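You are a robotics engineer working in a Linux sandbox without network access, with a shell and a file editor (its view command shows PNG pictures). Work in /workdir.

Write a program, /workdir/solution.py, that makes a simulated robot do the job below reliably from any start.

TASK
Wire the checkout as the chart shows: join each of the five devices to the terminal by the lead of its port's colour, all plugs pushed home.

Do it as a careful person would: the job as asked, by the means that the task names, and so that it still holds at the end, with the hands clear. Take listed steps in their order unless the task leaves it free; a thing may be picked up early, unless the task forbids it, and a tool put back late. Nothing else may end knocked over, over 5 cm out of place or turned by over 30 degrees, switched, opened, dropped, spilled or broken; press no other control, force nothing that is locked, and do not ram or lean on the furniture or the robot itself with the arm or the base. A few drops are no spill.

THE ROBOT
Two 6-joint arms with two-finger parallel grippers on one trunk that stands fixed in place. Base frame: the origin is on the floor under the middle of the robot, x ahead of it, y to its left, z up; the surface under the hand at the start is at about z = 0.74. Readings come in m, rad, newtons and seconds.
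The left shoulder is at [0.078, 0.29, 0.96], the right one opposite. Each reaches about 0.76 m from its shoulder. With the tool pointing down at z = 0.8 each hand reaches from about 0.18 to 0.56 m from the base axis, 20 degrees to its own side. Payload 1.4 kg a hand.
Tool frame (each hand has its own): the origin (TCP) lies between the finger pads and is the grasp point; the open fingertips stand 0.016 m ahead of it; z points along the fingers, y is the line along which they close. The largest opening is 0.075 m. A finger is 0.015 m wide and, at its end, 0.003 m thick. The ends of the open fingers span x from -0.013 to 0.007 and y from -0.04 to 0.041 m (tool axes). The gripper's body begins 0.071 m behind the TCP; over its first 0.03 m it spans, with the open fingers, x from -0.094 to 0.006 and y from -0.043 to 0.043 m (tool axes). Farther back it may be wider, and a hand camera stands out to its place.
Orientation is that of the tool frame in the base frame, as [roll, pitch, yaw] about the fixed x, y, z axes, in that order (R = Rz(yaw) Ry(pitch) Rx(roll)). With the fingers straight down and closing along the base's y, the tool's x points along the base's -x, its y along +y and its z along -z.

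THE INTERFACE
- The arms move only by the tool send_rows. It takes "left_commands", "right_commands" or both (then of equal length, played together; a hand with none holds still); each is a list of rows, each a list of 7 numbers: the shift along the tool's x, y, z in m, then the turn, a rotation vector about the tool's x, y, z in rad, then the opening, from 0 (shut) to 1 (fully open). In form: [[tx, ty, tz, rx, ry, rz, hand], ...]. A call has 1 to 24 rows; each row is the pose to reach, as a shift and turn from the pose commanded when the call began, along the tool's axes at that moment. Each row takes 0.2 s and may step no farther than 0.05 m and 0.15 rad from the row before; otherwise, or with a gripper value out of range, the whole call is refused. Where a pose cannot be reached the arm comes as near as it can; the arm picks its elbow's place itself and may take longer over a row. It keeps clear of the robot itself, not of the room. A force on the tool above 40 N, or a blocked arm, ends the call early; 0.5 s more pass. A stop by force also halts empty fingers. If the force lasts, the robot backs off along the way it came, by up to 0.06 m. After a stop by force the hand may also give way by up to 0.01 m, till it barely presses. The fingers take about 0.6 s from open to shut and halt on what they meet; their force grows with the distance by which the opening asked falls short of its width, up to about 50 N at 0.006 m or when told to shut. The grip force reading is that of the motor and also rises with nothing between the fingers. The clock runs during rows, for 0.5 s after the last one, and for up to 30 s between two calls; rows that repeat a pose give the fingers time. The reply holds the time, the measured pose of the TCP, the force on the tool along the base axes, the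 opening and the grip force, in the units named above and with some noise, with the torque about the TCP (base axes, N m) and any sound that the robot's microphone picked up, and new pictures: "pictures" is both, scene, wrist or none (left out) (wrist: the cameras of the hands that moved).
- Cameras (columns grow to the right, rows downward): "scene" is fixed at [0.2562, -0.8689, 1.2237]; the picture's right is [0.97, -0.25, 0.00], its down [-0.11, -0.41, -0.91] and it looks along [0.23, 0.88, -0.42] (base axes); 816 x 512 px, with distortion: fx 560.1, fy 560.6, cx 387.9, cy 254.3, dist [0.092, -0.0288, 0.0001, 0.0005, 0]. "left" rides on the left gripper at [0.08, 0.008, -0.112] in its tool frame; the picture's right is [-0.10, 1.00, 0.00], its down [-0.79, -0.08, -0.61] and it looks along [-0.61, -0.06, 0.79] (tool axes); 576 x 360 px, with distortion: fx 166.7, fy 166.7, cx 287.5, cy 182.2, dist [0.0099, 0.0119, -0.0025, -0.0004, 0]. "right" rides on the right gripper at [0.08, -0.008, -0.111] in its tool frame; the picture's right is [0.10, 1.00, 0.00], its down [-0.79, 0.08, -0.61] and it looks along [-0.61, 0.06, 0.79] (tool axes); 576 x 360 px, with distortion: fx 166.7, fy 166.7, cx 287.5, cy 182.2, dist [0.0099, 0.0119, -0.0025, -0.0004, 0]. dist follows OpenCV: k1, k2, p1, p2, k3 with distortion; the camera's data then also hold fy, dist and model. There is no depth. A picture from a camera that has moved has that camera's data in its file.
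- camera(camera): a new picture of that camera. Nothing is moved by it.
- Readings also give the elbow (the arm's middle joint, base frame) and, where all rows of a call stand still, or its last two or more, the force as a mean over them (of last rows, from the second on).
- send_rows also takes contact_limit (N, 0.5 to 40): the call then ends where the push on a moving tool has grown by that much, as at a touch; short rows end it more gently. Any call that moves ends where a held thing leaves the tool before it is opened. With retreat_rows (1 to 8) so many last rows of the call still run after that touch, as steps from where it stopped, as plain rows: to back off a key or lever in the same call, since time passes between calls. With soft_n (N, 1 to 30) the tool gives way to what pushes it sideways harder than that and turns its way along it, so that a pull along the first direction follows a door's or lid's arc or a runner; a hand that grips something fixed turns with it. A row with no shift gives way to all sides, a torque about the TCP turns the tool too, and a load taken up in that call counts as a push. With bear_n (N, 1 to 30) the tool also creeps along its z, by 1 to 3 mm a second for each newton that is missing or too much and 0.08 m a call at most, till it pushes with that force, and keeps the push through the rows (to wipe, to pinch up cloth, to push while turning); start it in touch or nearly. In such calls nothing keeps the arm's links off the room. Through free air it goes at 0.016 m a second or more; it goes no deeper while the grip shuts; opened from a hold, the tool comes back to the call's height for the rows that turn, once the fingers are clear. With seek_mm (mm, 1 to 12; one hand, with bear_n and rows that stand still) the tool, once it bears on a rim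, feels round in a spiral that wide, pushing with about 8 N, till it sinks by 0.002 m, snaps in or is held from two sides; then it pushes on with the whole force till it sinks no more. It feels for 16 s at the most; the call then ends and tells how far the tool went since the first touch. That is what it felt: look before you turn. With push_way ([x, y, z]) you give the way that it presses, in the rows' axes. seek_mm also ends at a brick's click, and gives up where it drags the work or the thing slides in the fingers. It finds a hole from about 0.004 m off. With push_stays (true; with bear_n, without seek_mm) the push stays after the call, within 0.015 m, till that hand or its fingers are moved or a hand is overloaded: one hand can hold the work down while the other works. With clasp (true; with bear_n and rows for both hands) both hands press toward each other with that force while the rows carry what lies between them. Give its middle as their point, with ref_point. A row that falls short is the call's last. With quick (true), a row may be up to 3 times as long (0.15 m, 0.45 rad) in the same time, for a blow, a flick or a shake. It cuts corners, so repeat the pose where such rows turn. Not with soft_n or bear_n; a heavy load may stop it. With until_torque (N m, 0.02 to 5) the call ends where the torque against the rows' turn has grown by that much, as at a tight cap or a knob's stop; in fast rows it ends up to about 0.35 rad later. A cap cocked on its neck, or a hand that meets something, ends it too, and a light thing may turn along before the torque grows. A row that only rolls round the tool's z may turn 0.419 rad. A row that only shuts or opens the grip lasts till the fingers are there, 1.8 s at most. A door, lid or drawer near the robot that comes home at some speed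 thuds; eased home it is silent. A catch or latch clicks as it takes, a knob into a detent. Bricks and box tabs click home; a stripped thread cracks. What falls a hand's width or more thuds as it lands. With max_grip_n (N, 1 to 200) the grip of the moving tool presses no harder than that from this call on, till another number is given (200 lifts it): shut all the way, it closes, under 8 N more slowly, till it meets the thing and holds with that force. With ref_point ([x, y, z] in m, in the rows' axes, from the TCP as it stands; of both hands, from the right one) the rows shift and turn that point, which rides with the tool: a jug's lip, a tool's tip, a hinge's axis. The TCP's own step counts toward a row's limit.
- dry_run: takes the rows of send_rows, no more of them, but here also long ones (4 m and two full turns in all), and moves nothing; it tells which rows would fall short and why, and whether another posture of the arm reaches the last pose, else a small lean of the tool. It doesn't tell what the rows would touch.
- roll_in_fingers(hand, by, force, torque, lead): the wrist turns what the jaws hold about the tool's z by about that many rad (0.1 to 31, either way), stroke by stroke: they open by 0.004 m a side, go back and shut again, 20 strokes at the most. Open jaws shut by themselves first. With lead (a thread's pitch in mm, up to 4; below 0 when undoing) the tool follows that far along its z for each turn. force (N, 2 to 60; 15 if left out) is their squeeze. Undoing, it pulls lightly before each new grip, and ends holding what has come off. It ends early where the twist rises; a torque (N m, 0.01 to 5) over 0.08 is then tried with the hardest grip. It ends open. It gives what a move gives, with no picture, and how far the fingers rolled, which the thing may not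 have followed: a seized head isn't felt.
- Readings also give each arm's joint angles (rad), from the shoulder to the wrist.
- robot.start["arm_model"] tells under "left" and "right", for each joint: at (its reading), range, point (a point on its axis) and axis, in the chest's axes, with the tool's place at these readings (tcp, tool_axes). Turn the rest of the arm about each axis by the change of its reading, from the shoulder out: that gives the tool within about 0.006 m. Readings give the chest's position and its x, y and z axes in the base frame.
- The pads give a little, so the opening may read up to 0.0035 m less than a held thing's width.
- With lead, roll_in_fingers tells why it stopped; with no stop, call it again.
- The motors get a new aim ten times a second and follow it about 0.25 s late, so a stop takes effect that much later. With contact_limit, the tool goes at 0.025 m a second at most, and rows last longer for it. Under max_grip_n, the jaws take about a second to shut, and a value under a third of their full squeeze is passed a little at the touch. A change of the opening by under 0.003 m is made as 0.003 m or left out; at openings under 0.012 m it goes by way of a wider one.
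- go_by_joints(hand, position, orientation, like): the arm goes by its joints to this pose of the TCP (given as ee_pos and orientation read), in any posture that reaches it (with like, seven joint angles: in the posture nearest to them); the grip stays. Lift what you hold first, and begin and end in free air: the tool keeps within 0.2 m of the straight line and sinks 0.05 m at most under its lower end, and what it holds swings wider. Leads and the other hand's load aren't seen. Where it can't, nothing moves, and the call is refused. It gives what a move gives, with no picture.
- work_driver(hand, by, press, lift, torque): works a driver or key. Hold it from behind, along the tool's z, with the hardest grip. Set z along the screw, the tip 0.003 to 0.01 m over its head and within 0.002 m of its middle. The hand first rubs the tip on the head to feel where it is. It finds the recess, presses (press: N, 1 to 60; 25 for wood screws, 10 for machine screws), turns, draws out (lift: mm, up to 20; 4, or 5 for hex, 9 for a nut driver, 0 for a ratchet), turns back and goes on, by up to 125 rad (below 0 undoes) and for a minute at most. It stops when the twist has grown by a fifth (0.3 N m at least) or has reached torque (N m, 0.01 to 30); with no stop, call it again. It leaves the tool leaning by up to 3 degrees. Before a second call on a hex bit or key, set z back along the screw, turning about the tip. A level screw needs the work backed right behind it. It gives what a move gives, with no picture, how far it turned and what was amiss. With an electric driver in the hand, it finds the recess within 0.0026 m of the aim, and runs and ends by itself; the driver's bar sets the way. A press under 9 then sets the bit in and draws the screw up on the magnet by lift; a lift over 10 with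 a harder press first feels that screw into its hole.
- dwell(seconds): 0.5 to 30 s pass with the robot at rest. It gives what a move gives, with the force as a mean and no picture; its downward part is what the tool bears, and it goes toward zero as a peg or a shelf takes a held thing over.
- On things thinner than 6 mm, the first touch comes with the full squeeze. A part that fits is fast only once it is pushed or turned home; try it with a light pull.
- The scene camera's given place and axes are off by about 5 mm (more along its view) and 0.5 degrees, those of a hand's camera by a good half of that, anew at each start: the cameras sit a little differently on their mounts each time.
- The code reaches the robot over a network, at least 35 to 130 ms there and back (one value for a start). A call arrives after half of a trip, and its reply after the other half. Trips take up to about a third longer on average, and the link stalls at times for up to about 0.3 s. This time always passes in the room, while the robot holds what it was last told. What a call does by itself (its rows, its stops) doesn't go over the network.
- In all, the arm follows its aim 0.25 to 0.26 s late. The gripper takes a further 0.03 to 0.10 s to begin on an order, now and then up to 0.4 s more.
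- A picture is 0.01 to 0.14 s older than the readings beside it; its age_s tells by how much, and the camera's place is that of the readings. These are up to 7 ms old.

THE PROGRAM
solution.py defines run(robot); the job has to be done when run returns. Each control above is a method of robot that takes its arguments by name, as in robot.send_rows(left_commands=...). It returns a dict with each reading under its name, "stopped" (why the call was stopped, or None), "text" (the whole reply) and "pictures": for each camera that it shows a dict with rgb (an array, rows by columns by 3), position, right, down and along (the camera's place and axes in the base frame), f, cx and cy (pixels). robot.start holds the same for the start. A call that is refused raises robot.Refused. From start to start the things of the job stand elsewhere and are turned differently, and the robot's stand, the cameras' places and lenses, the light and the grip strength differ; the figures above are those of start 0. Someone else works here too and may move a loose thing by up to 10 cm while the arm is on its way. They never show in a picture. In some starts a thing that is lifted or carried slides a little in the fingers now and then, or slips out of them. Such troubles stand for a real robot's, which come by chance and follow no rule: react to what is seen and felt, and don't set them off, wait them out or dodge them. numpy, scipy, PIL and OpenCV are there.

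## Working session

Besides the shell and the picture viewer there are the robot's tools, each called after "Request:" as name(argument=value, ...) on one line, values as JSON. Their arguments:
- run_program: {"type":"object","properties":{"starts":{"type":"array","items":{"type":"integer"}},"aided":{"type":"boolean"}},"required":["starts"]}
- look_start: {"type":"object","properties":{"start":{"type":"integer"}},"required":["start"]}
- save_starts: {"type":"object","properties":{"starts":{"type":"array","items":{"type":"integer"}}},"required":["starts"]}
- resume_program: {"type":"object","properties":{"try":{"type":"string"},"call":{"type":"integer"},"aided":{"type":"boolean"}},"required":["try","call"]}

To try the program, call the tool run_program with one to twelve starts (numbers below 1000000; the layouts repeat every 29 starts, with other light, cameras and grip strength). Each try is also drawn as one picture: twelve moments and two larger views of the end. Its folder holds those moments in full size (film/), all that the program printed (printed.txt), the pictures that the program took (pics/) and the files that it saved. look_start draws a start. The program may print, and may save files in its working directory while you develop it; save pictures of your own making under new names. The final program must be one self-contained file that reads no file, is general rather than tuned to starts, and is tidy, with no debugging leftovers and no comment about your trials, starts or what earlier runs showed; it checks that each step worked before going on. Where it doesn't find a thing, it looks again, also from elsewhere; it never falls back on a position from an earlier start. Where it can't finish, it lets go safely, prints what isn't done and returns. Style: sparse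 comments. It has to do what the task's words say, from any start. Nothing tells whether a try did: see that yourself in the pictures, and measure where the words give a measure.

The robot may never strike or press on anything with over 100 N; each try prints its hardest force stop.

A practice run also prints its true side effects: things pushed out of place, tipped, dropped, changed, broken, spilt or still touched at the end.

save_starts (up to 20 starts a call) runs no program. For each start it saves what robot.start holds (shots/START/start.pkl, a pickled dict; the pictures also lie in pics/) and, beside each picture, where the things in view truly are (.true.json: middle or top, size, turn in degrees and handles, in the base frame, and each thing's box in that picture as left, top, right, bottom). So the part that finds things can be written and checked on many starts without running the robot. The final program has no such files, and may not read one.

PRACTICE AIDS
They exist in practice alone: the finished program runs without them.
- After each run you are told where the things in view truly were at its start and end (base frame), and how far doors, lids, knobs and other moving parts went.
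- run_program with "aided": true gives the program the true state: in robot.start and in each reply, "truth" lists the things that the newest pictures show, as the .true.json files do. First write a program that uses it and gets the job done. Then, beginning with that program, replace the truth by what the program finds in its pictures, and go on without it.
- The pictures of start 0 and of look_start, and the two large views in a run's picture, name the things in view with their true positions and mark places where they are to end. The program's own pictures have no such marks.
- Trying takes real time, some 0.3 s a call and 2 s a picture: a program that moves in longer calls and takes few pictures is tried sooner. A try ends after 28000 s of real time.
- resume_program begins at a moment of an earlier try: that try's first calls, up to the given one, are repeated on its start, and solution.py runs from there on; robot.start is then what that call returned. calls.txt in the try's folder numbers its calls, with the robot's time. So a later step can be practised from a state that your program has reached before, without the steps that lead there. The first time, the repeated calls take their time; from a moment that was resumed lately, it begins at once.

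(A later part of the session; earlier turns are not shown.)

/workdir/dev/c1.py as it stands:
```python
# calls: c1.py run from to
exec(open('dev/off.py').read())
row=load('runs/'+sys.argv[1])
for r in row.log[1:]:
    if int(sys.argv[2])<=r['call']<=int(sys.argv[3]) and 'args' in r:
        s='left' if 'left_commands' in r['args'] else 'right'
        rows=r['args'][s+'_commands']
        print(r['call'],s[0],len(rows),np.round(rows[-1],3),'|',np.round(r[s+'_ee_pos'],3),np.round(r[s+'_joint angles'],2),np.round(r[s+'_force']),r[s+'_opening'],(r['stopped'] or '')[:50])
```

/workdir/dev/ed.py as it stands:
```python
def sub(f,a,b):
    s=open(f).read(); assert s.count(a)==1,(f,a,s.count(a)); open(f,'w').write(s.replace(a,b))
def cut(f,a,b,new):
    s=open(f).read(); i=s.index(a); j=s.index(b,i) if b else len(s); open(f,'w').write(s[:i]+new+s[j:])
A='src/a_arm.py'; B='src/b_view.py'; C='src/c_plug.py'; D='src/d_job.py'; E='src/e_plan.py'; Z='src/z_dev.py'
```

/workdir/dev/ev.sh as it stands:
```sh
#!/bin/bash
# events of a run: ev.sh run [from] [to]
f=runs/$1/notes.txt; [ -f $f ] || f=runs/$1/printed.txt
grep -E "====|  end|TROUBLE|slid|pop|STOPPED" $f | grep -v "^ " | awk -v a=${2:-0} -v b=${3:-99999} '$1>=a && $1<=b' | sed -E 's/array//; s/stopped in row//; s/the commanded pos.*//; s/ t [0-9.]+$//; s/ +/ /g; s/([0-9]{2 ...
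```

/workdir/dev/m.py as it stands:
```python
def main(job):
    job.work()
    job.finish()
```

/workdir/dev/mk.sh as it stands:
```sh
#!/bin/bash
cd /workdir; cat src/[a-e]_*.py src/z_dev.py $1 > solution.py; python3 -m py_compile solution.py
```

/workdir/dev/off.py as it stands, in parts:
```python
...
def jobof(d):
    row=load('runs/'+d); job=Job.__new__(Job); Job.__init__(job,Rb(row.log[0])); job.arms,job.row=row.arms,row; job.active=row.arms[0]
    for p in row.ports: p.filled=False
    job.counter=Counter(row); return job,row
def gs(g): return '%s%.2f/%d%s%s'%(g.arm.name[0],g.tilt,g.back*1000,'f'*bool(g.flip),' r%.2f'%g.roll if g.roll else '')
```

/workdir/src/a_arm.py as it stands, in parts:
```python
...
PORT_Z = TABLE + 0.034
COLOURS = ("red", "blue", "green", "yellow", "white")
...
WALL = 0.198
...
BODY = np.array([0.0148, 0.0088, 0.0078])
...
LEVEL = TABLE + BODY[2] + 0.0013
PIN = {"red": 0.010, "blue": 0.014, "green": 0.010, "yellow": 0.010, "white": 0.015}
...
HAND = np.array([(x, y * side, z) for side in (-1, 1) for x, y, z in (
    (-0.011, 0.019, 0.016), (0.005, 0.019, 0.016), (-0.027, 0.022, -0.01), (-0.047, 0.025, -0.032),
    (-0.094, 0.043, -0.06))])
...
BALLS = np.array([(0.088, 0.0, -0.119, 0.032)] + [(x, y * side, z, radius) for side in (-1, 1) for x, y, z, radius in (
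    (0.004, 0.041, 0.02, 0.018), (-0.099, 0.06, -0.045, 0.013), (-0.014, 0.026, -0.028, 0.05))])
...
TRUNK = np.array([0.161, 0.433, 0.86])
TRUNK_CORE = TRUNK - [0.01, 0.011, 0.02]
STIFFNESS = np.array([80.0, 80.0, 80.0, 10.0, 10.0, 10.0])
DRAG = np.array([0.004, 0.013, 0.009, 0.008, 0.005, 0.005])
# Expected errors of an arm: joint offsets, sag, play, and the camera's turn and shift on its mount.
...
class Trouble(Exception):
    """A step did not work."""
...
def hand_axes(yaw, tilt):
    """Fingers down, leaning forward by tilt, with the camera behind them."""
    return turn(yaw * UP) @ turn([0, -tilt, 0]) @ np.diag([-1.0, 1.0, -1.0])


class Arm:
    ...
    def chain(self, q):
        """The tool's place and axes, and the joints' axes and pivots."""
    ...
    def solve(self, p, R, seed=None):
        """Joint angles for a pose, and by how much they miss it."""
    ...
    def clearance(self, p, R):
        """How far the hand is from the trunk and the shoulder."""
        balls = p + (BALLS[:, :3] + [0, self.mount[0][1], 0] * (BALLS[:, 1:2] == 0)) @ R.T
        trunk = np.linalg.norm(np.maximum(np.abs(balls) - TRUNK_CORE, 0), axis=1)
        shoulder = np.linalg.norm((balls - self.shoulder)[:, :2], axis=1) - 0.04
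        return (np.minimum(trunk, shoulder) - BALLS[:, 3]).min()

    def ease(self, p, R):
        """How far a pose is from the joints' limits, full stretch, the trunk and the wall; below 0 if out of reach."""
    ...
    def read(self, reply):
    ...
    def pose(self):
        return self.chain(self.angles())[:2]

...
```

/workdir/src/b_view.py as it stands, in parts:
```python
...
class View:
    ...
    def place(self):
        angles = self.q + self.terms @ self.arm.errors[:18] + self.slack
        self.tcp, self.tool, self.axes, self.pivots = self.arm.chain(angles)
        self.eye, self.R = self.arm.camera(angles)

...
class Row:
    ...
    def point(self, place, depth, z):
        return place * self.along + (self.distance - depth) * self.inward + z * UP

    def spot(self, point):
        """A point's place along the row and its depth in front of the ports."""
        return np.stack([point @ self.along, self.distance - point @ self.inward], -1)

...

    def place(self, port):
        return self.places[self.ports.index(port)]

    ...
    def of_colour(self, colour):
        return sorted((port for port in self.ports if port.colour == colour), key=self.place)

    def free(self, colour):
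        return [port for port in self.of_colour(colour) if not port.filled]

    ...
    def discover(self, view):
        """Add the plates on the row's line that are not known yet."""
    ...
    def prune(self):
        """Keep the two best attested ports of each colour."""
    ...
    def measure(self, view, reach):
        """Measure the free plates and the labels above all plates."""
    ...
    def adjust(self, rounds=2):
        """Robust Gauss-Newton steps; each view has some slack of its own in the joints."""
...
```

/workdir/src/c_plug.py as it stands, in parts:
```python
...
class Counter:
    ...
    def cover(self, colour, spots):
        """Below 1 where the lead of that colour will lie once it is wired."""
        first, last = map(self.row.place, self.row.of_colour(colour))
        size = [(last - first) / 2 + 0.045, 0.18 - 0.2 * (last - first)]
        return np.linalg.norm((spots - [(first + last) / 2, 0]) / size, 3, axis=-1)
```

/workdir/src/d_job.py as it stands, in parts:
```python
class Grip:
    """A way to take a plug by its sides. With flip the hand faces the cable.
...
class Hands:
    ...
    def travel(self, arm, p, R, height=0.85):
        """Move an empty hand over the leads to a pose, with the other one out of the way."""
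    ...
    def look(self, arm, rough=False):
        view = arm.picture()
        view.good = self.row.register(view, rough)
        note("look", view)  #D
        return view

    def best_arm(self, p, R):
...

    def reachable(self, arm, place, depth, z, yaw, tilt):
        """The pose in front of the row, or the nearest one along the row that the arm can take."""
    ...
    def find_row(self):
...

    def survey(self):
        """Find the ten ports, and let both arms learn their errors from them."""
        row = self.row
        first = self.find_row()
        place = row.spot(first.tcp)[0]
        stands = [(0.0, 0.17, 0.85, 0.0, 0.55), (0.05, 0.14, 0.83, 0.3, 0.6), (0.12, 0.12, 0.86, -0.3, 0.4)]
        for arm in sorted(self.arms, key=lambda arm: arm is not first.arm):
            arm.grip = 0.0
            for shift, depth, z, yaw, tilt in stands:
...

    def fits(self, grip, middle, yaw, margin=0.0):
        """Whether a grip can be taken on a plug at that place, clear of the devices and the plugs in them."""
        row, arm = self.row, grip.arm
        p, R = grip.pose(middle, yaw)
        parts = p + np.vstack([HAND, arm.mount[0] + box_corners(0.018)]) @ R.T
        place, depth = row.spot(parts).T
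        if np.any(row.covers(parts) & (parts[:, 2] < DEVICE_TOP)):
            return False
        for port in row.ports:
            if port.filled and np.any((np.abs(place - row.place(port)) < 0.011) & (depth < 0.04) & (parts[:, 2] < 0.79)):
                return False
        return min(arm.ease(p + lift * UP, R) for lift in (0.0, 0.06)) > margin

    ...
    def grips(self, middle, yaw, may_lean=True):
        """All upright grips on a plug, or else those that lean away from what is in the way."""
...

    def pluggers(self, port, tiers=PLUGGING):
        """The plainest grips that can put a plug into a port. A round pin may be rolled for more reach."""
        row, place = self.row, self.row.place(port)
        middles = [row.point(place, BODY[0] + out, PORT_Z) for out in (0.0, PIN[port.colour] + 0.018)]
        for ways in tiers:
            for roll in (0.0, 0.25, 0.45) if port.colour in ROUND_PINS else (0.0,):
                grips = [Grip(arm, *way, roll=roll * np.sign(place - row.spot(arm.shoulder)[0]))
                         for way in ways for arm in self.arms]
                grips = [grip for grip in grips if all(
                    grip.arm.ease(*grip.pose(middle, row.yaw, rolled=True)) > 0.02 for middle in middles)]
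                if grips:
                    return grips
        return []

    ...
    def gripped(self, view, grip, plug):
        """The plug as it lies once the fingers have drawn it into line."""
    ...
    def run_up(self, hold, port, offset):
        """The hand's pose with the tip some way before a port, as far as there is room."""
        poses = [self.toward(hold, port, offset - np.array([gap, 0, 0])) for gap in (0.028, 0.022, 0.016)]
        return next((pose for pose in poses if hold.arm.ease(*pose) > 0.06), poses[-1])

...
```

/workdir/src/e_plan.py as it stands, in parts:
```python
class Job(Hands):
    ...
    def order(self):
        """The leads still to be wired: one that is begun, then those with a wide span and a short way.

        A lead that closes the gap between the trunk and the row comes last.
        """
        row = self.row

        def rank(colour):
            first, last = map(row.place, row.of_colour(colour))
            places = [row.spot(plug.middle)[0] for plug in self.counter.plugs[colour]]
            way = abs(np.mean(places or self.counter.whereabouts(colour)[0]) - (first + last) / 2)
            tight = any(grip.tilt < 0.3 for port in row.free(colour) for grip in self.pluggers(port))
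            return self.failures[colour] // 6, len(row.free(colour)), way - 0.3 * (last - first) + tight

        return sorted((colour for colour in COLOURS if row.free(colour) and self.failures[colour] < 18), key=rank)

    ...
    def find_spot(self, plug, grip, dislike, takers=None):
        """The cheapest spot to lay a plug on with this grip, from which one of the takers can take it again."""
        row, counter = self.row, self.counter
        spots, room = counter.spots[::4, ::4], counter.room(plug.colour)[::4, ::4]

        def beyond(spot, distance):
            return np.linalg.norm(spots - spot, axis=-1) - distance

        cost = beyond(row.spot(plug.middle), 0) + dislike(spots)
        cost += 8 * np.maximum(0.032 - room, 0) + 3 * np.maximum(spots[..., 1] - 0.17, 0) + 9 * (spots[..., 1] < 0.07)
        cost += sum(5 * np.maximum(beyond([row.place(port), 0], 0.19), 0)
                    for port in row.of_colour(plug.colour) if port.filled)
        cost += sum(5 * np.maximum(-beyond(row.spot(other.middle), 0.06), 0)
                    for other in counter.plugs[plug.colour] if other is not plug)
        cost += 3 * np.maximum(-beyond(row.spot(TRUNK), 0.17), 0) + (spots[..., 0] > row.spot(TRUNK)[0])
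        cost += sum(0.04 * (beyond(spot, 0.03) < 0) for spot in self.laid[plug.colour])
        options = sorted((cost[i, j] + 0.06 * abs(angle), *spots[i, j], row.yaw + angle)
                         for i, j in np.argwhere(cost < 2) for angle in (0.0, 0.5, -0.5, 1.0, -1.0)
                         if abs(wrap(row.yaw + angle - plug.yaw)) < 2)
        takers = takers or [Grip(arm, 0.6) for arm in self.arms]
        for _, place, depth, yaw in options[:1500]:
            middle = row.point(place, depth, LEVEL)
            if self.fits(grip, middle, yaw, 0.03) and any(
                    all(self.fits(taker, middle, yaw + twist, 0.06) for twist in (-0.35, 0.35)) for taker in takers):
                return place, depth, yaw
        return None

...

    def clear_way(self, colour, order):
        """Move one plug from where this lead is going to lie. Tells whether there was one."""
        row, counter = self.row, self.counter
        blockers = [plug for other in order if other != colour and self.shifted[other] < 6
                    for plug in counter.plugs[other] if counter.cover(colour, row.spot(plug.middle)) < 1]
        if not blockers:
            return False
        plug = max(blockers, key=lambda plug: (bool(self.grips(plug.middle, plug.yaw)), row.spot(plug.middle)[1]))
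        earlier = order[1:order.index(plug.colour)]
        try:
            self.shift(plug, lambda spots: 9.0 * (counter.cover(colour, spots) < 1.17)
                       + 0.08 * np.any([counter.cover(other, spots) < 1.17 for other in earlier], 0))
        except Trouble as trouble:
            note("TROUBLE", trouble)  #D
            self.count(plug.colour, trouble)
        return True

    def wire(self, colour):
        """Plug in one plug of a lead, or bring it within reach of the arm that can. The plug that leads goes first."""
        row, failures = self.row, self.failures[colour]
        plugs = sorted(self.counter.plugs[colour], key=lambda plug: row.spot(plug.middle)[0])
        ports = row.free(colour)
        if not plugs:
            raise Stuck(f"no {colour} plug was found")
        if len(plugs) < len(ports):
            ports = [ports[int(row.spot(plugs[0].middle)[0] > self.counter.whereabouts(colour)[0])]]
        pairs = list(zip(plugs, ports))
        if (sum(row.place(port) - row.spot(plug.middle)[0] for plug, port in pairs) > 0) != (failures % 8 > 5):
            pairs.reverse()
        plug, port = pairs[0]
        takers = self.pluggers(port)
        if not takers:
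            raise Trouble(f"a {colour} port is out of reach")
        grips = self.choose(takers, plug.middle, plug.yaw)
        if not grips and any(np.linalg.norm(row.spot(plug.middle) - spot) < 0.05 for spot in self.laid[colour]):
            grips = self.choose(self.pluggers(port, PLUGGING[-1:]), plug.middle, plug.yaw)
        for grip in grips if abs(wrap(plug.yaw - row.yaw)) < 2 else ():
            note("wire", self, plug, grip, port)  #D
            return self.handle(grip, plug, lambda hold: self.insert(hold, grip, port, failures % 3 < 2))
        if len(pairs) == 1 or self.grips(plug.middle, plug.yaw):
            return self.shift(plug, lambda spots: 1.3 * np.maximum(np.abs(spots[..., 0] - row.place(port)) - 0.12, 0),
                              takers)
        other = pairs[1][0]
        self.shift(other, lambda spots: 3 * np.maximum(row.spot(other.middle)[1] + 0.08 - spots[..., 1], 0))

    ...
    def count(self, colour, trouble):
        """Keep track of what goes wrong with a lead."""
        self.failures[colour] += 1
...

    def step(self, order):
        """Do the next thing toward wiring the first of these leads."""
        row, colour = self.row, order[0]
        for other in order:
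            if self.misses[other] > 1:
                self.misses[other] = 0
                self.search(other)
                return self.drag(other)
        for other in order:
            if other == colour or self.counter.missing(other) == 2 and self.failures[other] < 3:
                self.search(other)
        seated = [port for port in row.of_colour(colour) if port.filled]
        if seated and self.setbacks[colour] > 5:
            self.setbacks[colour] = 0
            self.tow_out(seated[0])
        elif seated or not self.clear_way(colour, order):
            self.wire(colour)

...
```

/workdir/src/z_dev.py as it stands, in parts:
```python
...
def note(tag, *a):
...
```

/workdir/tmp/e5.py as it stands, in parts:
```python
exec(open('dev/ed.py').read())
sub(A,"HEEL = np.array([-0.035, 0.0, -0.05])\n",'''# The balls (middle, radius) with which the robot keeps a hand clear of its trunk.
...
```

View /workdir/runs/038_start7/film.png

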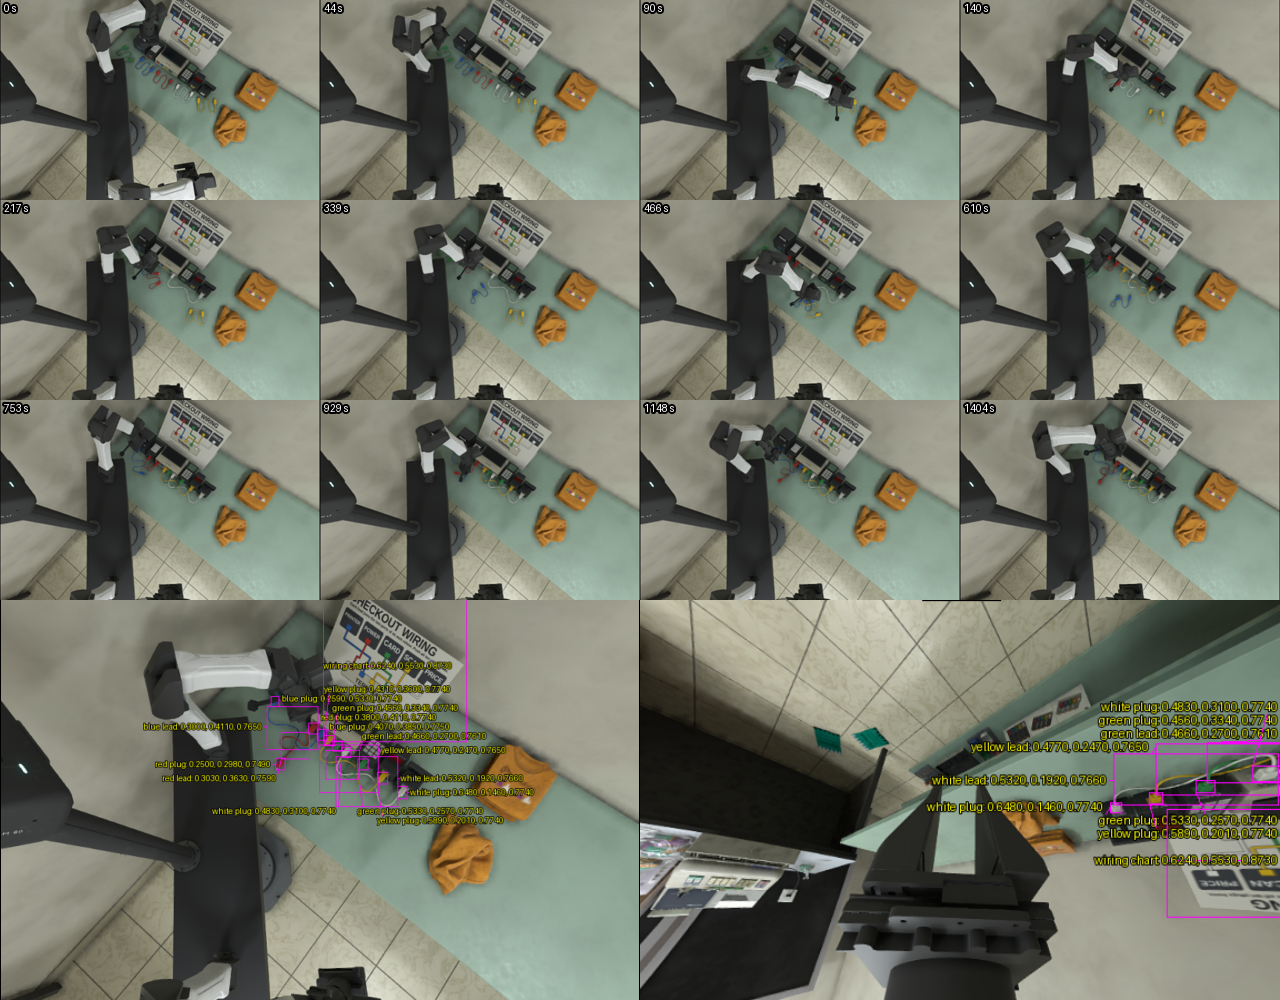

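```bash
cd /workdir; cat > tmp/p.py <<'E'
exec(open('dev/ed.py').read())
sub(A,'''TRUNK_CORE = TRUNK - [0.01, 0.011, 0.02]
''','''TRUNK_CORE = TRUNK - [0.01, 0.011, 0.02]
ARM_FOOT = np.array([0.06, 0.36, 0.85])
''')
sub(A,'''        """How far the hand is from the trunk and the shoulder."""''','''        """How far the hand is from the trunk, the shoulder and the arm's foot."""''')
sub(A,'''        shoulder = np.linalg.norm((balls - self.shoulder)[:, :2], axis=1) - 0.04
        return (np.minimum(trunk, shoulder) - BALLS[:, 3]).min()''','''        shoulder = np.linalg.norm((balls - self.shoulder)[:, :2], axis=1) - 0.042
        foot = np.linalg.norm(np.abs(balls) - ARM_FOOT, axis=1) - 0.027
        return (np.min([trunk, shoulder, foot], 0) - BALLS[:, 3]).min()''')
E
python3 tmp/p.py; cat > dev/u15.py <<'E'
exec(open('dev/off.py').read())
for d in sys.argv[1:]:
    job,row=jobof(d); print(d,row.spot(TRUNK))
    for p in row.ports: print(p.colour,'%.3f'%row.place(p),[gs(g) for g in job.pluggers(p)],end='; ')
    print()
    arm=job.arms[0]
    for dep in np.arange(0.03,0.27,0.03):
        out=''
        for s in np.arange(0.18,-0.22,-0.03):
            for yaw in (0.6,0,-0.6,-1.2):
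                m=row.point(s,dep,LEVEL)
                c='.'
                for ch,w in (('v',(0.0,0)),('s',(0.23,0.018)),('#',(0.6,0))):
                    if job.fits(Grip(arm,*w),m,row.yaw+yaw): c=ch if not (ch=='#' and c!='s') else '6'
                out+=c
            out+=' '
        print('%.2f'%dep,out)
    print('    ',' '.join('%4d'%round(s*1000) for s in np.arange(0.18,-0.22,-0.03)))
E
python3 dev/u15.py 037_start24 038_start7
```

```text
037_start24 [0.183  0.1075]
red 0.012 ['l0.60/0', 'l0.72/0']; red 0.084 ['l0.23/18']; blue -0.023 ['l0.60/0', 'l0.72/0']; blue 0.186 []; green -0.095 ['l0.60/0', 'l0.72/0']; green -0.204 ['l0.60/0', 'l0.72/0']; yellow -0.059 ['l0.60/0', 'l0.72/0']; yellow -0.284 ['l0.60/0', 'l0.72/0']; white -0.365 ['l0.60/0 r-0.25', 'l0.72/0 r-0.25']; white -0.131 ['l0.60/0', 'l0.72/0']; 
0.03 s.#6 #..6 #..6 #s.6 ##.6 ##s6 ###6 ###6 ###6 ###6 ###6 ###6 ###6 ###6 
0.06 .... .... #..# #..# #s.. ##.s ##s# #### #### #### #### #### #### #### 
0.09 .... .... ...v #..v #..v #s.v ##.s ##s# #### #### #### #### #### #### 
0.12 .... .... .... .vvv #vvv #vvv #vvv ##vs ##s# #### #### #### #### #### 
0.15 .... .... .... .... .v.v #vvv #vvv #vvv ##vs ##s# s### s### s### s### 
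0.18 .... .... .... .... .... .vvv svvv svvv svvv s#vs s#s# s### s### s### 
0.21 .... .... .... .... .... .... .vvv svvv svvv svvv s#vs v#s# v### v### 
0.24 .... .... .... .... .... .... ..v. .vvv vvvv vvvv vvvv v#vs v#s# v### 
0.27 .... .... .... .... .... .... .... ..v. .vvv vvvv .vvv .vvv .#vs .#s# 
      180  150  120   90   60   30    0  -30  -60  -90 -120 -150 -180 -210
038_start7 [0.1959 0.1555]
red 0.025 ['l0.60/0', 'l0.72/0']; red 0.097 ['l0.60/0', 'l0.72/0']; blue -0.011 ['l0.60/0', 'l0.72/0']; blue 0.199 ['l0.23/18']; green -0.191 ['l0.60/0', 'l0.72/0']; green -0.083 ['l0.60/0', 'l0.72/0']; yellow -0.046 ['l0.60/0', 'l0.72/0']; yellow -0.271 ['l0.60/0', 'l0.72/0']; white -0.351 ['l0.60/0 r-0.25', 'l0.72/0 r-0.25']; white -0.118 ['l0.60/0', 'l0.72/0']; 
0.03 #.#6 #.#6 ##s6 ##s6 ###6 ###6 ###6 ###6 ###6 ###6 ###6 ###6 ###6 ###6 
0.06 #.## #..# #..# ##.# ##s# #### #### #### #### #### #### #### #### #### 
0.09 s..v #..# #..# #..# ##.s ##s# #### #### #### #### #### #### #### #### 
0.12 .vv. .vvv #vv# #vvv #vvv ##vs ##s# #### #### #### #### #### #### #### 
0.15 .... ..v. .vvv #vvv #vvv #vvv ##vs ##s# #### #### #### #### #### #### 
0.18 .... .... .... .v.v #vvv #vvv #vvv ##vs ##s# #### s### s### s### s### 
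0.21 .... .... .... .... .v.v #vvv svvv svvv s#vs s#s# s### s### s### s### 
0.24 .... .... .... .... .... .vvv svvv svvv svvv s#vv s#s# v### v### v### 
0.27 .... .... .... .... .... ..v. .vvv vvvv vvvv vvvv v#vv v#s# v### v### 
      180  150  120   90   60   30    0  -30  -60  -90 -120 -150 -180 -210
```

```bash
cd /workdir; cat > tmp/q.py <<'E'
exec(open('dev/off.py').read())
for d in ('037_start24','036_start24'):
  job,row=jobof(d); arm=job.arms[0]; port=row.of_colour('blue')[1]; place=row.place(port); print(d,place,row.spot(TRUNK),arm.errors[:6])
  def parts(p,R):
    balls = p + (BALLS[:, :3] + [0, arm.mount[0][1], 0] * (BALLS[:, 1:2] == 0)) @ R.T
    return (np.array([np.linalg.norm(np.maximum(np.abs(balls) - TRUNK_CORE, 0), axis=1), np.linalg.norm((balls - arm.shoulder)[:, :2], axis=1) - 0.042, np.linalg.norm(np.abs(balls) - ARM_FOOT, axis=1) - 0.027])-BALLS[:,3]).min(1)*1000
  for way in ((0.23,0.018),(0.28,0.015),(0.33,0.012),(0.45,0.006),(0.18,0.018),(0.6,0)):
    g=Grip(arm,*way)
    for out in (0,0.032):
        p,R=g.pose(row.point(place,BODY[0]+out,PORT_Z),row.yaw); q=arm.solve(p,R)[0]
        hp=p+HAND@R.T
        print(way,out,'ease %.3f'%arm.ease(p,R),parts(p,R).round(),parts(*arm.chain(q-arm.errors[:6])[:2]).round(),q.round(2),'hand depth',(row.spot(hp)[:5,1]*1000).round())
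E
python3 tmp/q.py
```

```text
037_start24 0.18612617535859047 [0.183  0.1075] [-0.0266 -0.0117  0.0066 -0.0271 -0.0038  0.0155]
(0.23, 0.018) 0 ease 0.148 [10. 54. 29.] [12. 52. 28.] [-0.9   0.15  2.51  0.25  1.55 -0.09] hand depth [ 22.  38.  12.  -2. -41.]
(0.23, 0.018) 0.032 ease -0.045 [10. 23.  1.] [12. 21.  1.] [-0.91  0.04  2.64  0.23  1.55 -0.1 ] hand depth [54. 70. 44. 30. -9.]
(0.28, 0.015) 0 ease 0.028 [ 4. 51. 25.] [ 6. 49. 24.] [-0.9   0.12  2.55  0.18  1.54 -0.09] hand depth [ 19.  35.  11.  -2. -40.]
(0.28, 0.015) 0.032 ease -0.147 [ 4. 20. -4.] [ 7. 19. -5.] [-0.92  0.01  2.68  0.17  1.54 -0.1 ] hand depth [51. 67. 43. 30. -8.]
(0.33, 0.012) 0 ease -0.096 [-2. 49. 21.] [-0. 47. 20.] [-0.9   0.1   2.6   0.12  1.54 -0.09] hand depth [ 16.  32.  10.  -2. -38.]
(0.33, 0.012) 0.032 ease -0.239 [-2. 18. -9.] [  0.  16. -10.] [-0.92 -0.02  2.72  0.11  1.53 -0.11] hand depth [48. 64. 42. 30. -6.]
(0.45, 0.006) 0 ease -0.414 [-18.  44.  13.] [-16.  42.  11.] [-0.91  0.04  2.7  -0.05  1.53 -0.09] hand depth [ 11.  25.   8.  -1. -31.]
(0.45, 0.006) 0.032 ease -0.434 [-18.  14. -18.] [-16.  11. -20.] [-0.93 -0.08  2.82 -0.05  1.52 -0.11] hand depth [43. 57. 40. 31.  1.]
(0.18, 0.018) 0 ease 0.261 [16. 59. 36.] [18. 57. 36.] [-0.9   0.19  2.46  0.31  1.56 -0.09] hand depth [ 22.  38.  11.  -5. -46.]
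(0.18, 0.018) 0.032 ease 0.110 [16. 28.  9.] [14. 27.  9.] [-0.91  0.09  2.59  0.29  1.55 -0.1 ] hand depth [ 54.  70.  43.  27. -14.]
(0.6, 0) 0 ease -0.700 [-32.  40.  11.] [-32.  37.   8.] [-0.92  0.01  2.84 -0.3   1.51 -0.1 ] hand depth [  6.  19.   7.   3. -20.]
(0.6, 0) 0.032 ease -0.700 [-32.   9. -19.] [-32.   7. -22.] [-0.95 -0.13  2.95 -0.28  1.49 -0.11] hand depth [38. 51. 39. 35. 12.]Traceback (most recent call last):
  File "/workdir/tmp/q.py", line 3, in <module>
    job,row=jobof(d); arm=job.arms[0]; port=row.of_colour('blue')[1]; place=row.place(port); print(d,place,row.spot(TRUNK),arm.errors[:6])
            ~~~~~^^^
  File "<string>", line 44, in jobof
  File "<string>", line 26, in load
FileNotFoundError: [Errno 2] No such file or directory: 'runs/036_start24/log.pkl'
```

```bash
cd /workdir; cat > tmp/p.py <<'E'
exec(open('dev/ed.py').read())
sub(B,'''    def place(self, port):
        return self.places''','''    def cornered(self, place):
        """Whether a place lies where the trunk comes close to the row, or beyond."""
        corner, gap = self.spot(TRUNK)
        return (gap < 0.22) & (place > corner - 0.15)

    def place(self, port):
        return self.places''')
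sub(D,"for out in (0.0, PIN[port.colour] + 0.018)]","for out in (0.0, PIN[port.colour] + 0.011)]")
sub(D,"for gap in (0.028, 0.022, 0.016)]","for gap in (0.028, 0.022, 0.016, 0.011)]")
sub(E,'''        A lead that closes the gap between the trunk and the row comes last.''','''        Those with a port by the trunk come last.''')
sub(E,'''            tight = any(grip.tilt < 0.3 for port in row.free(colour) for grip in self.pluggers(port))
            return self.failures[colour] // 6, len(row.free(colour)), way - 0.3 * (last - first) + tight
''','''            return self.failures[colour] // 6, len(row.free(colour)), row.cornered(last), way - 0.3 * (last - first)
''')
sub(E,'''        plug, port = pairs[0]
        takers''','''        plug, port = pairs[0]
        if row.cornered(row.place(port)):
            # The other plug would be towed to where it cannot be gripped.
            port = row.free(colour)[0]
        takers''')
sub(E,'''    def clear_way(self, colour, order):''','''    def clear_corner(self, colour):
        """Tow one lead from between the trunk and the row, before this one passes there. Tells whether there was one."""
        row, plugs = self.row, self.counter.plugs
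        cornered = sorted((row.spot(plug.middle)[0], other) for other in COLOURS for plug in plugs[other]
                          if row.cornered(row.spot(plug.middle)[0]) and self.shifted[other] < 6)
        if not cornered or colour not in [other for _, other in cornered] and not row.cornered(row.place(row.free(colour)[-1])):
            return False
        plug = min(plugs[cornered[0][1]], key=lambda plug: (not self.grips(plug.middle, plug.yaw), row.spot(plug.middle)[0]))
        self.make_room(plug, lambda spots: 9.0 * row.cornered(spots[..., 0] + 0.17))
        return True

    def make_room(self, plug, dislike):
        try:
            self.shift(plug, dislike)
        except Trouble as trouble:
            note("TROUBLE", trouble)  #D
            self.count(plug.colour, trouble)

    def clear_way(self, colour, order):''')
sub(E,'''        try:
            self.shift(plug, lambda spots: 9.0 * (counter.cover(colour, spots) < 1.17)
                       + 0.08 * np.any([counter.cover(other, spots) < 1.17 for other in earlier], 0))
        except Trouble as trouble:
            note("TROUBLE", trouble)  #D
            self.count(plug.colour, trouble)
        return True
''','''        self.make_room(plug, lambda spots: 9.0 * (counter.cover(colour, spots) < 1.17)
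                       + 0.08 * np.any([counter.cover(other, spots) < 1.17 for other in earlier], 0))
        return True
''')
sub(E,"elif seated or not self.clear_way(colour, order):","elif seated or not (self.clear_corner(colour) or self.clear_way(colour, order)):")
sub(E,'''        cost += 3 * np.maximum(-beyond(row.spot(TRUNK), 0.17), 0) + (spots[..., 0] > row.spot(TRUNK)[0])
''','''        cost += 3 * np.maximum(-beyond(row.spot(TRUNK), 0.17), 0) + row.cornered(spots[..., 0] + 0.06)
''')
# survey survives a failed move
cut(D,'''    def survey(self):''','''    def fits(self''','''    def look_at_row(self, arm, *stand):
        pose = self.reachable(arm, *stand)
        try:
            if pose:
                arm.grip = 0.0
                self.travel(arm, *pose, height=pose[0][2])
                view = self.look(arm, rough=True)
                if view.good or len(self.row.views) > 7:
                    self.row.discover(view)
        except Trouble as trouble:
            print(f"A look at the ports failed: {trouble}")

    def survey(self):
        """Find the ten ports, and let both arms learn their errors from them."""
        row = self.row
        first = self.find_row()
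        place = row.spot(first.tcp)[0]
        stands = [(0.0, 0.17, 0.85, 0.0, 0.55), (0.05, 0.14, 0.83, 0.3, 0.6), (0.12, 0.12, 0.86, -0.3, 0.4)]
        for arm in sorted(self.arms, key=lambda arm: arm is not first.arm):
            for shift, depth, z, yaw, tilt in stands:
                self.look_at_row(arm, place + shift * arm.side, depth, z, yaw * arm.side, tilt)
        for lap in range(4):
            places = np.linspace(row.places.min() - 0.03, row.places.max() + 0.03, 5 + lap % 2)
            for i, place in enumerate(places if self.active.side < 0 else places[::-1]):
                yaw, tilt = 0.25 * (-1) ** (i + lap), 0.5 + 0.12 * (i % 2)
                arm = self.best_arm(row.point(place, 0.09, 0.82), hand_axes(row.yaw + yaw, tilt))
                self.look_at_row(arm, place, 0.09, 0.82, yaw, tilt)
            for view in row.views:
                row.discover(view)
                row.measure(view, 0.004)
            row.prune()
            row.adjust(3)
            if row.complete:
                for arm in self.arms:
                    arm.wall = row.along, row.places.max() + WALL
                return
        raise Trouble("not all ports were found")

''')
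E
python3 tmp/p.py && dev/mk.sh dev/m.py; python3 dev/u15.py 037_start24 | head -2
```

```text
037_start24 [0.183  0.1075]
red 0.012 ['l0.60/0', 'l0.72/0']; red 0.084 ['l0.23/18']; blue -0.023 ['l0.60/0', 'l0.72/0']; blue 0.186 ['l0.23/18']; green -0.095 ['l0.60/0', 'l0.72/0']; green -0.204 ['l0.60/0', 'l0.72/0']; yellow -0.059 ['l0.60/0', 'l0.72/0']; yellow -0.284 ['l0.60/0', 'l0.72/0']; white -0.365 ['l0.60/0 r-0.25', 'l0.72/0 r-0.25']; white -0.131 ['l0.60/0', 'l0.72/0']; 
```

Request:
run_program(starts=[7,24], aided=true)

```text
start 7: the program ran to its end; ended at 1018 s after 856 calls; force stops 0; side effects: none; picture: runs/040_start7/film.png
truly, at the start (base frame, m): blue lead middle [0.284, 0.407, 0.743]; blue plug middle [0.28, 0.472, 0.748], turned -52.0 degrees; blue plug middle [0.346, 0.386, 0.748], turned -52.0 degrees; red lead middle [0.401, 0.29, 0.743]; red plug middle [0.386, 0.353, 0.748], turned -44.0 degrees; red plug middle [0.464, 0.279, 0.748], turned -43.0 degrees; green lead middle [0.147, 0.518, 0.743]; green plug middle [0.164, 0.58, 0.748], turned -72.0 degrees; green plug middle [0.197, 0.477, 0.748], turned -72.0 degrees; yellow lead middle [0.678, 0.075, 0.743]; yellow plug middle [0.632, 0.12, 0.748], turned -13.0 degrees; yellow plug middle [0.738, 0.1, 0.748], turned -9.0 degrees; white lead middle [0.53, 0.177, 0.743]; white plug middle [0.509, 0.238, 0.748], turned -37.0 degrees; white plug middle [0.596, 0.173, 0.748], turned -37.0 degrees; wiring chart middle [0.624, 0.553, 0.873], turned -48.0 degrees
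truly, at the end (base frame, m): blue lead middle [0.274, 0.439, 0.764]; blue plug middle [0.406, 0.387, 0.774], turned -46.0 degrees; blue plug middle [0.259, 0.534, 0.774], turned -45.0 degrees; red lead middle [0.328, 0.409, 0.77]; red plug middle [0.38, 0.411, 0.774], turned -45.0 degrees; green lead middle [0.467, 0.269, 0.761]; green plug middle [0.456, 0.334, 0.774], turned -45.0 degrees; green plug middle [0.533, 0.257, 0.774], turned -45.0 degrees; yellow lead middle [0.475, 0.247, 0.766]; yellow plug middle [0.431, 0.36, 0.774], turned -45.0 degrees; yellow plug middle [0.589, 0.201, 0.774], turned -47.0 degrees; white lead middle [0.531, 0.193, 0.767]; white plug middle [0.483, 0.311, 0.774], turned -44.0 degrees; white plug middle [0.648, 0.146, 0.774], turned -46.0 degrees; wiring chart middle [0.624, 0.553, 0.873], turned -48.0 degrees
A look at the counter failed: a part of the counter is out of sight
A look at the counter failed: a part of the counter is out of sight
A look at the counter failed: a part of the counter is out of sight
A look at the counter failed: a part of the counter is out of sight
A look at the counter failed: a part of the counter is out of sight
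All ten plugs are home.
cpu 44.843085514 FILLED 10 {'red': 0, 'blue': 1, 'green': 0, 'yellow': 0, 'white': 0}

start 24: the program ran to its end; ended at 1207 s after 844 calls; force stops 1, the hardest at 40 N; side effects: none; picture: runs/040_start24/film.png
truly, at the start (base frame, m): blue lead middle [0.251, 0.365, 0.743]; blue plug middle [0.243, 0.429, 0.748], turned -49.0 degrees; blue plug middle [0.314, 0.348, 0.748], turned -49.0 degrees; red lead middle [0.331, 0.223, 0.743]; red plug middle [0.305, 0.283, 0.748], turned -34.0 degrees; red plug middle [0.395, 0.223, 0.748], turned -34.0 degrees; green lead middle [0.122, 0.524, 0.743]; green plug middle [0.102, 0.585, 0.748], turned -39.0 degrees; green plug middle [0.186, 0.517, 0.748], turned -39.0 degrees; yellow lead middle [0.481, -0.008, 0.743]; yellow plug middle [0.499, 0.053, 0.748], turned -74.0 degrees; yellow plug middle [0.528, -0.051, 0.748], turned -74.0 degrees; white lead middle [0.483, 0.141, 0.743]; white plug middle [0.454, 0.199, 0.748], turned -29.0 degrees; white plug middle [0.549, 0.147, 0.748], turned -29.0 degrees; wiring chart middle [0.584, 0.541, 0.873], turned -46.0 degrees
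truly, at the end (base frame, m): blue lead middle [0.239, 0.398, 0.768]; blue plug middle [0.371, 0.352, 0.774], turned -45.0 degrees; blue plug middle [0.223, 0.499, 0.774], turned -45.0 degrees; red lead middle [0.254, 0.359, 0.761]; red plug middle [0.344, 0.376, 0.774], turned -45.0 degrees; red plug middle [0.294, 0.426, 0.774], turned -45.0 degrees; green lead middle [0.187, 0.473, 0.757]; green plug middle [0.216, 0.491, 0.752], turned -123.0 degrees; green plug middle [0.201, 0.507, 0.751], turned 78.0 degrees; yellow lead middle [0.44, 0.211, 0.765]; yellow plug middle [0.395, 0.325, 0.774], turned -45.0 degrees; yellow plug middle [0.553, 0.166, 0.774], turned -47.0 degrees; white lead middle [0.495, 0.157, 0.766]; white plug middle [0.448, 0.275, 0.774], turned -45.0 degrees; white plug middle [0.613, 0.111, 0.774], turned -46.0 degrees; wiring chart middle [0.584, 0.541, 0.873], turned -46.0 degrees
A look at the counter failed: the left arm was stopped: a pose was out of reach
A look at the counter failed: a part of the counter is out of sight
A look at the counter failed: a part of the counter is out of sight
A look at the counter failed: a part of the counter is out of sight
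A look at the counter failed: a part of the counter is out of sight
A look at the counter failed: a part of the counter is out of sight
A look at the counter failed: a part of the counter is out of sight
A look at the counter failed: a part of the counter is out of sight
A look at the counter failed: a part of the counter is out of sight
A look at the counter failed: a part of the counter is out of sight
A look at the counter failed: a part of the counter is out of sight
A look at the counter failed: a part of the counter is out of sight
Not wired: the green lead.
cpu 127.779493831 FILLED 8 {'red': 0, 'blue': 1, 'green': 14, 'yellow': 0, 'white': 0}
```

```bash
cd /workdir; dev/ev.sh 040_start7 | grep -v "  end" | grep -v "^[0-9]* \(end\|slid\)"| head -40; echo; dev/ev.sh 040_start24 | grep -v "^[0-9]* \(end\|slid\)" | head -70; grep plugs runs/040_start24/notes.txt | awk '{print $1, $0}' | grep -o "^[0-9]* \| g:[^y]*" | paste - - | awk '{k=$0; sub(/^[0-9]* */,"",k); if(k!=l) print; l=k}' | head -30
```

```text
38 shift red [-125 49] 5 left 0.6 -> (([-35, 144 ]), 0)
63 shift yellow [-355 43] 33 left 0.6 l -> (([-355, 144 ]), 0)
94 wire white [-187 48] 9 left 0.6 -> -117.3
132 wire white [-224 63] -27 left 0.6 r -> -350.4
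172 shift red [-15 69] -54 left 0.6 -> (([-99, 160 ]), 0)
197 shift yellow [-355 143] 10 right 0.6 -> (([-195, 128 ]), 0)
228 wire yellow [-202 125] -6 left 0.6 -> -48.1
278 wire yellow [-161 213] -96 left 0.6 -> -272.9
331 shift blue [31 59] -10 left 0.6 -> (([-195, 112 ]), 0)
357 shift green [199 98 ] -26 left 0.1 -> (([-131, 96 ]), 0)
396 shift red [-152 157] 60 left 0.6 f -> (([-243, 160 ]), 29)
424 wire green [-103 120] 37 left 0.6 -> -193.0
464 wire green [-55 103] 46 left 0.6 -> -83.9
503 shift blue [-111 201] 56 right 0.6 -> (([-67, 160 ]), 0)
539 wire blue [-75 164] 19 left 0.6 -> -9.9
576 wire blue [-151 86] -3 left 0.23 -> 199.9
608 STOPPED 10 (left hand): the arm was blocked; 
625 STOPPED 10 (left hand): the arm was blocked; 
641 STOPPED 10 (left hand): the arm was blocked; 
657 STOPPED 10 (left hand): the arm was blocked; 
670 TROUBLE the blue plug did not go in
673 wire blue [-36 143] 0 left 0.23 -> 200.5
707 shift red [-96 218] 45 right 0.6 -> (([-67, 160 ]), 0)
740 wire red [-70 159] 1 left 0.6 -> 26.8
779 wire red [-88 119] -64 left 0.6 -> 97.9
827 wire white [-350 17] 0 left 0.6 r -> -350.3

39 shift red [-129 88] 13 left 0.6 -> (([-100, 128 ]), 0)
65 wire white [-293 35] 17 left 0.6 r -> -364.5
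103 wire white [-220 61] 30 left 0.6 -> -130.9
141 shift red [-101 127 ] -2 left 0.6 -> (([-100, 160 ]), 0)
167 wire yellow [-324 133] -30 left 0.6 -> -59.0
220 wire yellow [-160 190] -64 left 0.6 -> -284.4
254 shift blue [14 58] -4 left 0.6 -> (([-148, 112 ]), 0)
280 shift green [333 34] 7 left 0.6 l -> (([-196, 112 ]), 0)
289 STOPPED 1 (left hand): the force on the tool passed its limit a
292 TROUBLE the left arm was stopped: 1 (left hand): the force on the tool passed its limit at 40 N (the readi
297 shift green [334 39 ] 6 left 0.6 l -> (([-196, 144 ]), 0)
309 STOPPED short row 17 (row 17: the arm would meet the robot's body; short by 0.015 m and 0.0 rad)
310 STOPPED short row 1 (row 1: the arm would meet the robot's body; short by 0.018 m and 0.0 rad)
313 STOPPED short row 1 (row 1: the arm would meet the robot's body; short by 0.023 m and 0.0 rad)
313 TROUBLE the left arm was stopped: a pose was out of reach
314 STOPPED short row 1 (row 1: the arm would meet the robot's body; short by 0.008 m and 0.052 rad)
332 shift blue [-142 113] -6 left 0.6 -> (([-244, 144 ]), 0)
386 TROUBLE no green plug was found
410 TROUBLE the green lead is out of reach
430 TROUBLE no green plug was found
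463 TROUBLE the green lead is out of reach
463 wire red [-41 143 ] 17 left 0.6 -> 12.1
500 wire red [-132 141] 7 left 0.23 -> 83.4
535 TROUBLE the green plug cannot be moved
568 TROUBLE the green lead is out of reach
568 wire blue [-79 192] 22 left 0.6 -> -24.1
606 wire blue [-146 133] -59 left 0.23 -> 185.3
681 TROUBLE the green plug cannot be moved
712 TROUBLE the green lead is out of reach
730 TROUBLE the green plug cannot be moved
759 TROUBLE the green lead is out of reach
787 TROUBLE no green plug was found
815 TROUBLE the green lead is out of reach
843 TROUBLE the green plug cannot be moved
30 	 g:(338 39 8) 
32 	 g:(230 28 7),(339 40 8) 
34 	 g:(229 28 7),(339 40 8) 
36 	 g:(228 26 7),(337 38 7) 
39 	 g:(226 26 7),(336 37 7) 
65 	 g:(224 25 6),(334 35 7) 
103 	 g:(224 24 6),(333 35 7) 
295 	 g:(334 35 5) 
297 	 g:(334 39 6),(226 27 6) 
314 	 g: 
322 	 g:(187 78 -157) 
326 	 g: 
416 	 g:(187 78 -158) 
422 	 g: 
441 	 g:(187 78 -157) 
455 	 g:(188 73 -158) 
457 	 g: 
500 	 g:(187 23 -13) 
544 	 g: 
546 	 g:(187 77 -157) 
560 	 g:(187 73 -158) 
562 	 g: 
657 	 g:(207 24 30) 
659 	 g:(214 26 33) 
663 	 g:(213 16 32) 
665 	 g: 
677 	 g:(218 17 39) 
690 	 g: 
706 	 g:(214 27 35) 
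708 	 g: 
```

```bash
cd /workdir; awk '$1>=278 && $1<=316' runs/040_start24/notes.txt | cut -c1-230; python3 dev/c1.py 040_start24 284 293 | cut -c1-170; cat dev/v1.py | head -20; cat dev/sh.py
```

```text
280 look left 7 [-0.1 -0.2 -0.7 -0.8  0.8 -0.2]
280 plugs r:(-22 122 -25) b:(20 172 44),(-144 115 2) g:(224 24 6),(333 35 7) y: w:
280 ==== shift green [333.1  34.6] 7 left 0.6 l -> (array([-196.3,  112. ]), 0) t 347.1
283 look left 2 [ 0.1  0.2  1.1  1.  -0.4 -0.9]
285 look left 2 [-0.1  0.5  1.   0.7  2.6 -1.8]
285 low [0.1    0.5907 0.7491] 51.5 0.88
289   STOPPED stopped in row 1 (left hand): the force on the tool passed its limit a
289 trouble <run_path>.Trouble: the left arm was stopped: stopped in row 1 (left hand): the force on the tool passed its limit at 40 N (the readings are from after the stop); the commanded pose is now the measured one
292 TROUBLE the left arm was stopped: stopped in row 1 (left hand): the force on the tool passed its limit at 40 N (the readings are from after the stop); the commanded pose is now the measured one
295 look left 5 [-0.   0.1  0.1  0.9 -3.7  1.6]
295 plugs r:(-22 122 -25) b:(20 172 44),(-144 115 2) g:(334 35 5) y: w:
297 look left 1 [-0.  -0.1 -0.3 -0.3 -0.6  0.5]
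297 plugs r:(-18 122 -23) b:(20 172 44),(-144 115 2) g:(334 39 6),(226 27 6) y: w:
297 ==== shift green [334.5  39. ] 6 left 0.6 l -> (array([-196.3,  144. ]), 0) t 368.5
300 look left 2 [-0.   0.2  0.5  0.4  0.8 -0.8]
302 look left 2 [-0.1  0.5  1.1  0.8  2.3 -1.8]
302 low [0.0999 0.5904 0.7491] 51.4 0.92
308 look left 2 [-0.1  0.5  0.6  0.5  3.  -1.7]
308 shut [-1.  -0.1  5.2] 0.0172 lift 0.0
308 hold true 1 moved [ 2.4 -0.9  0. ] [ 0.   0.  -0.5] tip [ 2.4 -1.1 -0. ] score 0.42 from tcp [ 12.1   3.7 -14.5] pitch -0.0
308 covered
308 route [[332.0, 57.0, 840.0], [281.0, 57.0, 840.0], [230.0, 57.0, 890.0], [179.0, 57.0, 814.0], [154.0, 57.0, 864.0], [129.0, 57.0, 840.0], [104.0, 62.0, 840.0], [47.0, 162.0, 840.0], [-10.0, 202.0, 840.0], [-67.0, 182.0, 814.0
309   STOPPED short row 17 (row 17: the arm would meet the robot's body; short by 0.015 m and 0.0 rad)
309 trouble <run_path>.Trouble: the left arm was stopped: a pose was out of reach
309 route [[190.0, 57.0, 814.0], [163.0, 89.0, 814.0], [137.0, 58.0, 840.0], [112.0, 66.0, 840.0], [66.0, 142.0, 840.0], [9.0, 202.0, 840.0], [-48.0, 162.0, 814.0], [-105.0, 202.0, 814.0], [-162.0, 202.0, 814.0]]
310   STOPPED short row 1 (row 1: the arm would meet the robot's body; short by 0.018 m and 0.0 rad)
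313   STOPPED short row 1 (row 1: the arm would meet the robot's body; short by 0.023 m and 0.0 rad)
313 TROUBLE the left arm was stopped: a pose was out of reach
314   STOPPED short row 1 (row 1: the arm would meet the robot's body; short by 0.008 m and 0.052 rad)
314 plugs r:(-18 123 -23) b:(20 172 44),(-144 115 2) g: y: w:
316 look left 8 [-0.5  0.3  0.2  0.8 -1.3  3. ]
316 plugs r:(-18 123 -22) b:(20 172 45),(-144 115 2) g: y: w:
284 l 2 [ 0.027 -0.012  0.029  0.02   0.004  0.021  0.427] | [0.1   0.575 0.788] [-1.36  0.08  0.    2.79 -0.36  1.53 -0.58] [1. 1. 3.] 0.032 
285 l 1 [0.    0.    0.    0.    0.    0.    0.427] | [0.1   0.574 0.787] [-1.36  0.08  0.    2.79 -0.36  1.53 -0.58] [2. 0. 2.] 0.032 
286 l 1 [ 0.002 -0.003  0.01   0.003 -0.005 -0.001  0.427] | [0.102 0.577 0.776] [-1.37  0.15  0.    2.79 -0.43  1.52 -0.58] [ 0. -0.  1.] 0.032 
287 l 1 [ 0.003 -0.002  0.006 -0.005  0.001 -0.001  0.427] | [0.103 0.578 0.77 ] [-1.36  0.19  0.    2.8  -0.48  1.52 -0.58] [-2.  0.  4.] 0.032 
288 l 1 [ 0.003 -0.003  0.005 -0.003  0.002 -0.001  0.427] | [0.103 0.577 0.763] [-1.36  0.24  0.    2.8  -0.54  1.52 -0.58] [0. 1. 4.] 0.032 
289 l 1 [ 0.002 -0.002  0.003  0.001  0.002  0.003  0.427] | [0.104 0.577 0.761] [-1.36  0.25  0.    2.8  -0.55  1.53 -0.57] [-0.  0.  0.] 0.032 stopped in row 1 (left ha
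290 l 3 [0.   0.   0.   0.   0.   0.   0.36] | [0.104 0.577 0.761] [-1.36  0.25  0.    2.8  -0.55  1.52 -0.57] [-0.  0. -0.] 0.0269 
291 l 4 [-0.016  0.009 -0.024 -0.    -0.     0.     0.36 ] | [0.104 0.574 0.787] [-1.35  0.08  0.    2.79 -0.35  1.53 -0.57] [-0.  0. -4.] 0.0269 
292 l 2 [-0.023  0.013 -0.036 -0.    -0.     0.     0.36 ] | [0.104 0.575 0.832] [-1.35 -0.14  0.    2.71 -0.06  1.53 -0.57] [ 3.  1. -2.] 0.0269 
293 l 1 [-0.008  0.005 -0.013 -0.    -0.     0.     0.   ] | [0.104 0.574 0.849] [-1.35 -0.21  0.    2.67  0.05  1.53 -0.57] [ 0.  0. -2.] 0.0 
exec(open('dev/off.py').read())
row=load(sys.argv[1]); ims=[]
for p in row.ports: p.filled=False
for c in map(int,sys.argv[2:]):
    v=row.by[c]; im,f=top(v,row); t=time.time()
    for col in COLOURS:
        for p in find_plugs(v,row,col):
            cv2.arrowedLine(im,f(p.middle),f(p.tip),(255,0,255),1); cv2.putText(im,'%.2f'%p.score,f(p.middle-0.02*row.along),0,0.4,(255,255,255))
    print(time.time()-t); cv2.putText(im,str(c),(5,15),0,0.5,(0,255,255)); ims.append(im)
if len(ims)%2: ims.append(ims[0]*0)
cv2.imwrite('tmp/a.png',np.vstack([np.hstack(ims[i:i+2]) for i in range(0,len(ims),2)]))
# show views by call: sh.py run calls...
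exec(open('dev/off.py').read())
row=load('runs/'+sys.argv[1]); ims=[]
for c in map(int,sys.argv[2:]):
    c=min(row.by,key=lambda k:abs(k-c)); v=row.by[c]; im=np.clip(v.rgb[...,::-1]*1.1,0,255).astype(np.uint8).copy()
    cv2.putText(im,str(c),(5,15),0,0.5,(0,255,255)); ims.append(im)
if len(ims)%2: ims.append(ims[0]*0)
cv2.imwrite('tmp/a.png',np.vstack([np.hstack(ims[i:i+2]) for i in range(0,len(ims),2)]))
```

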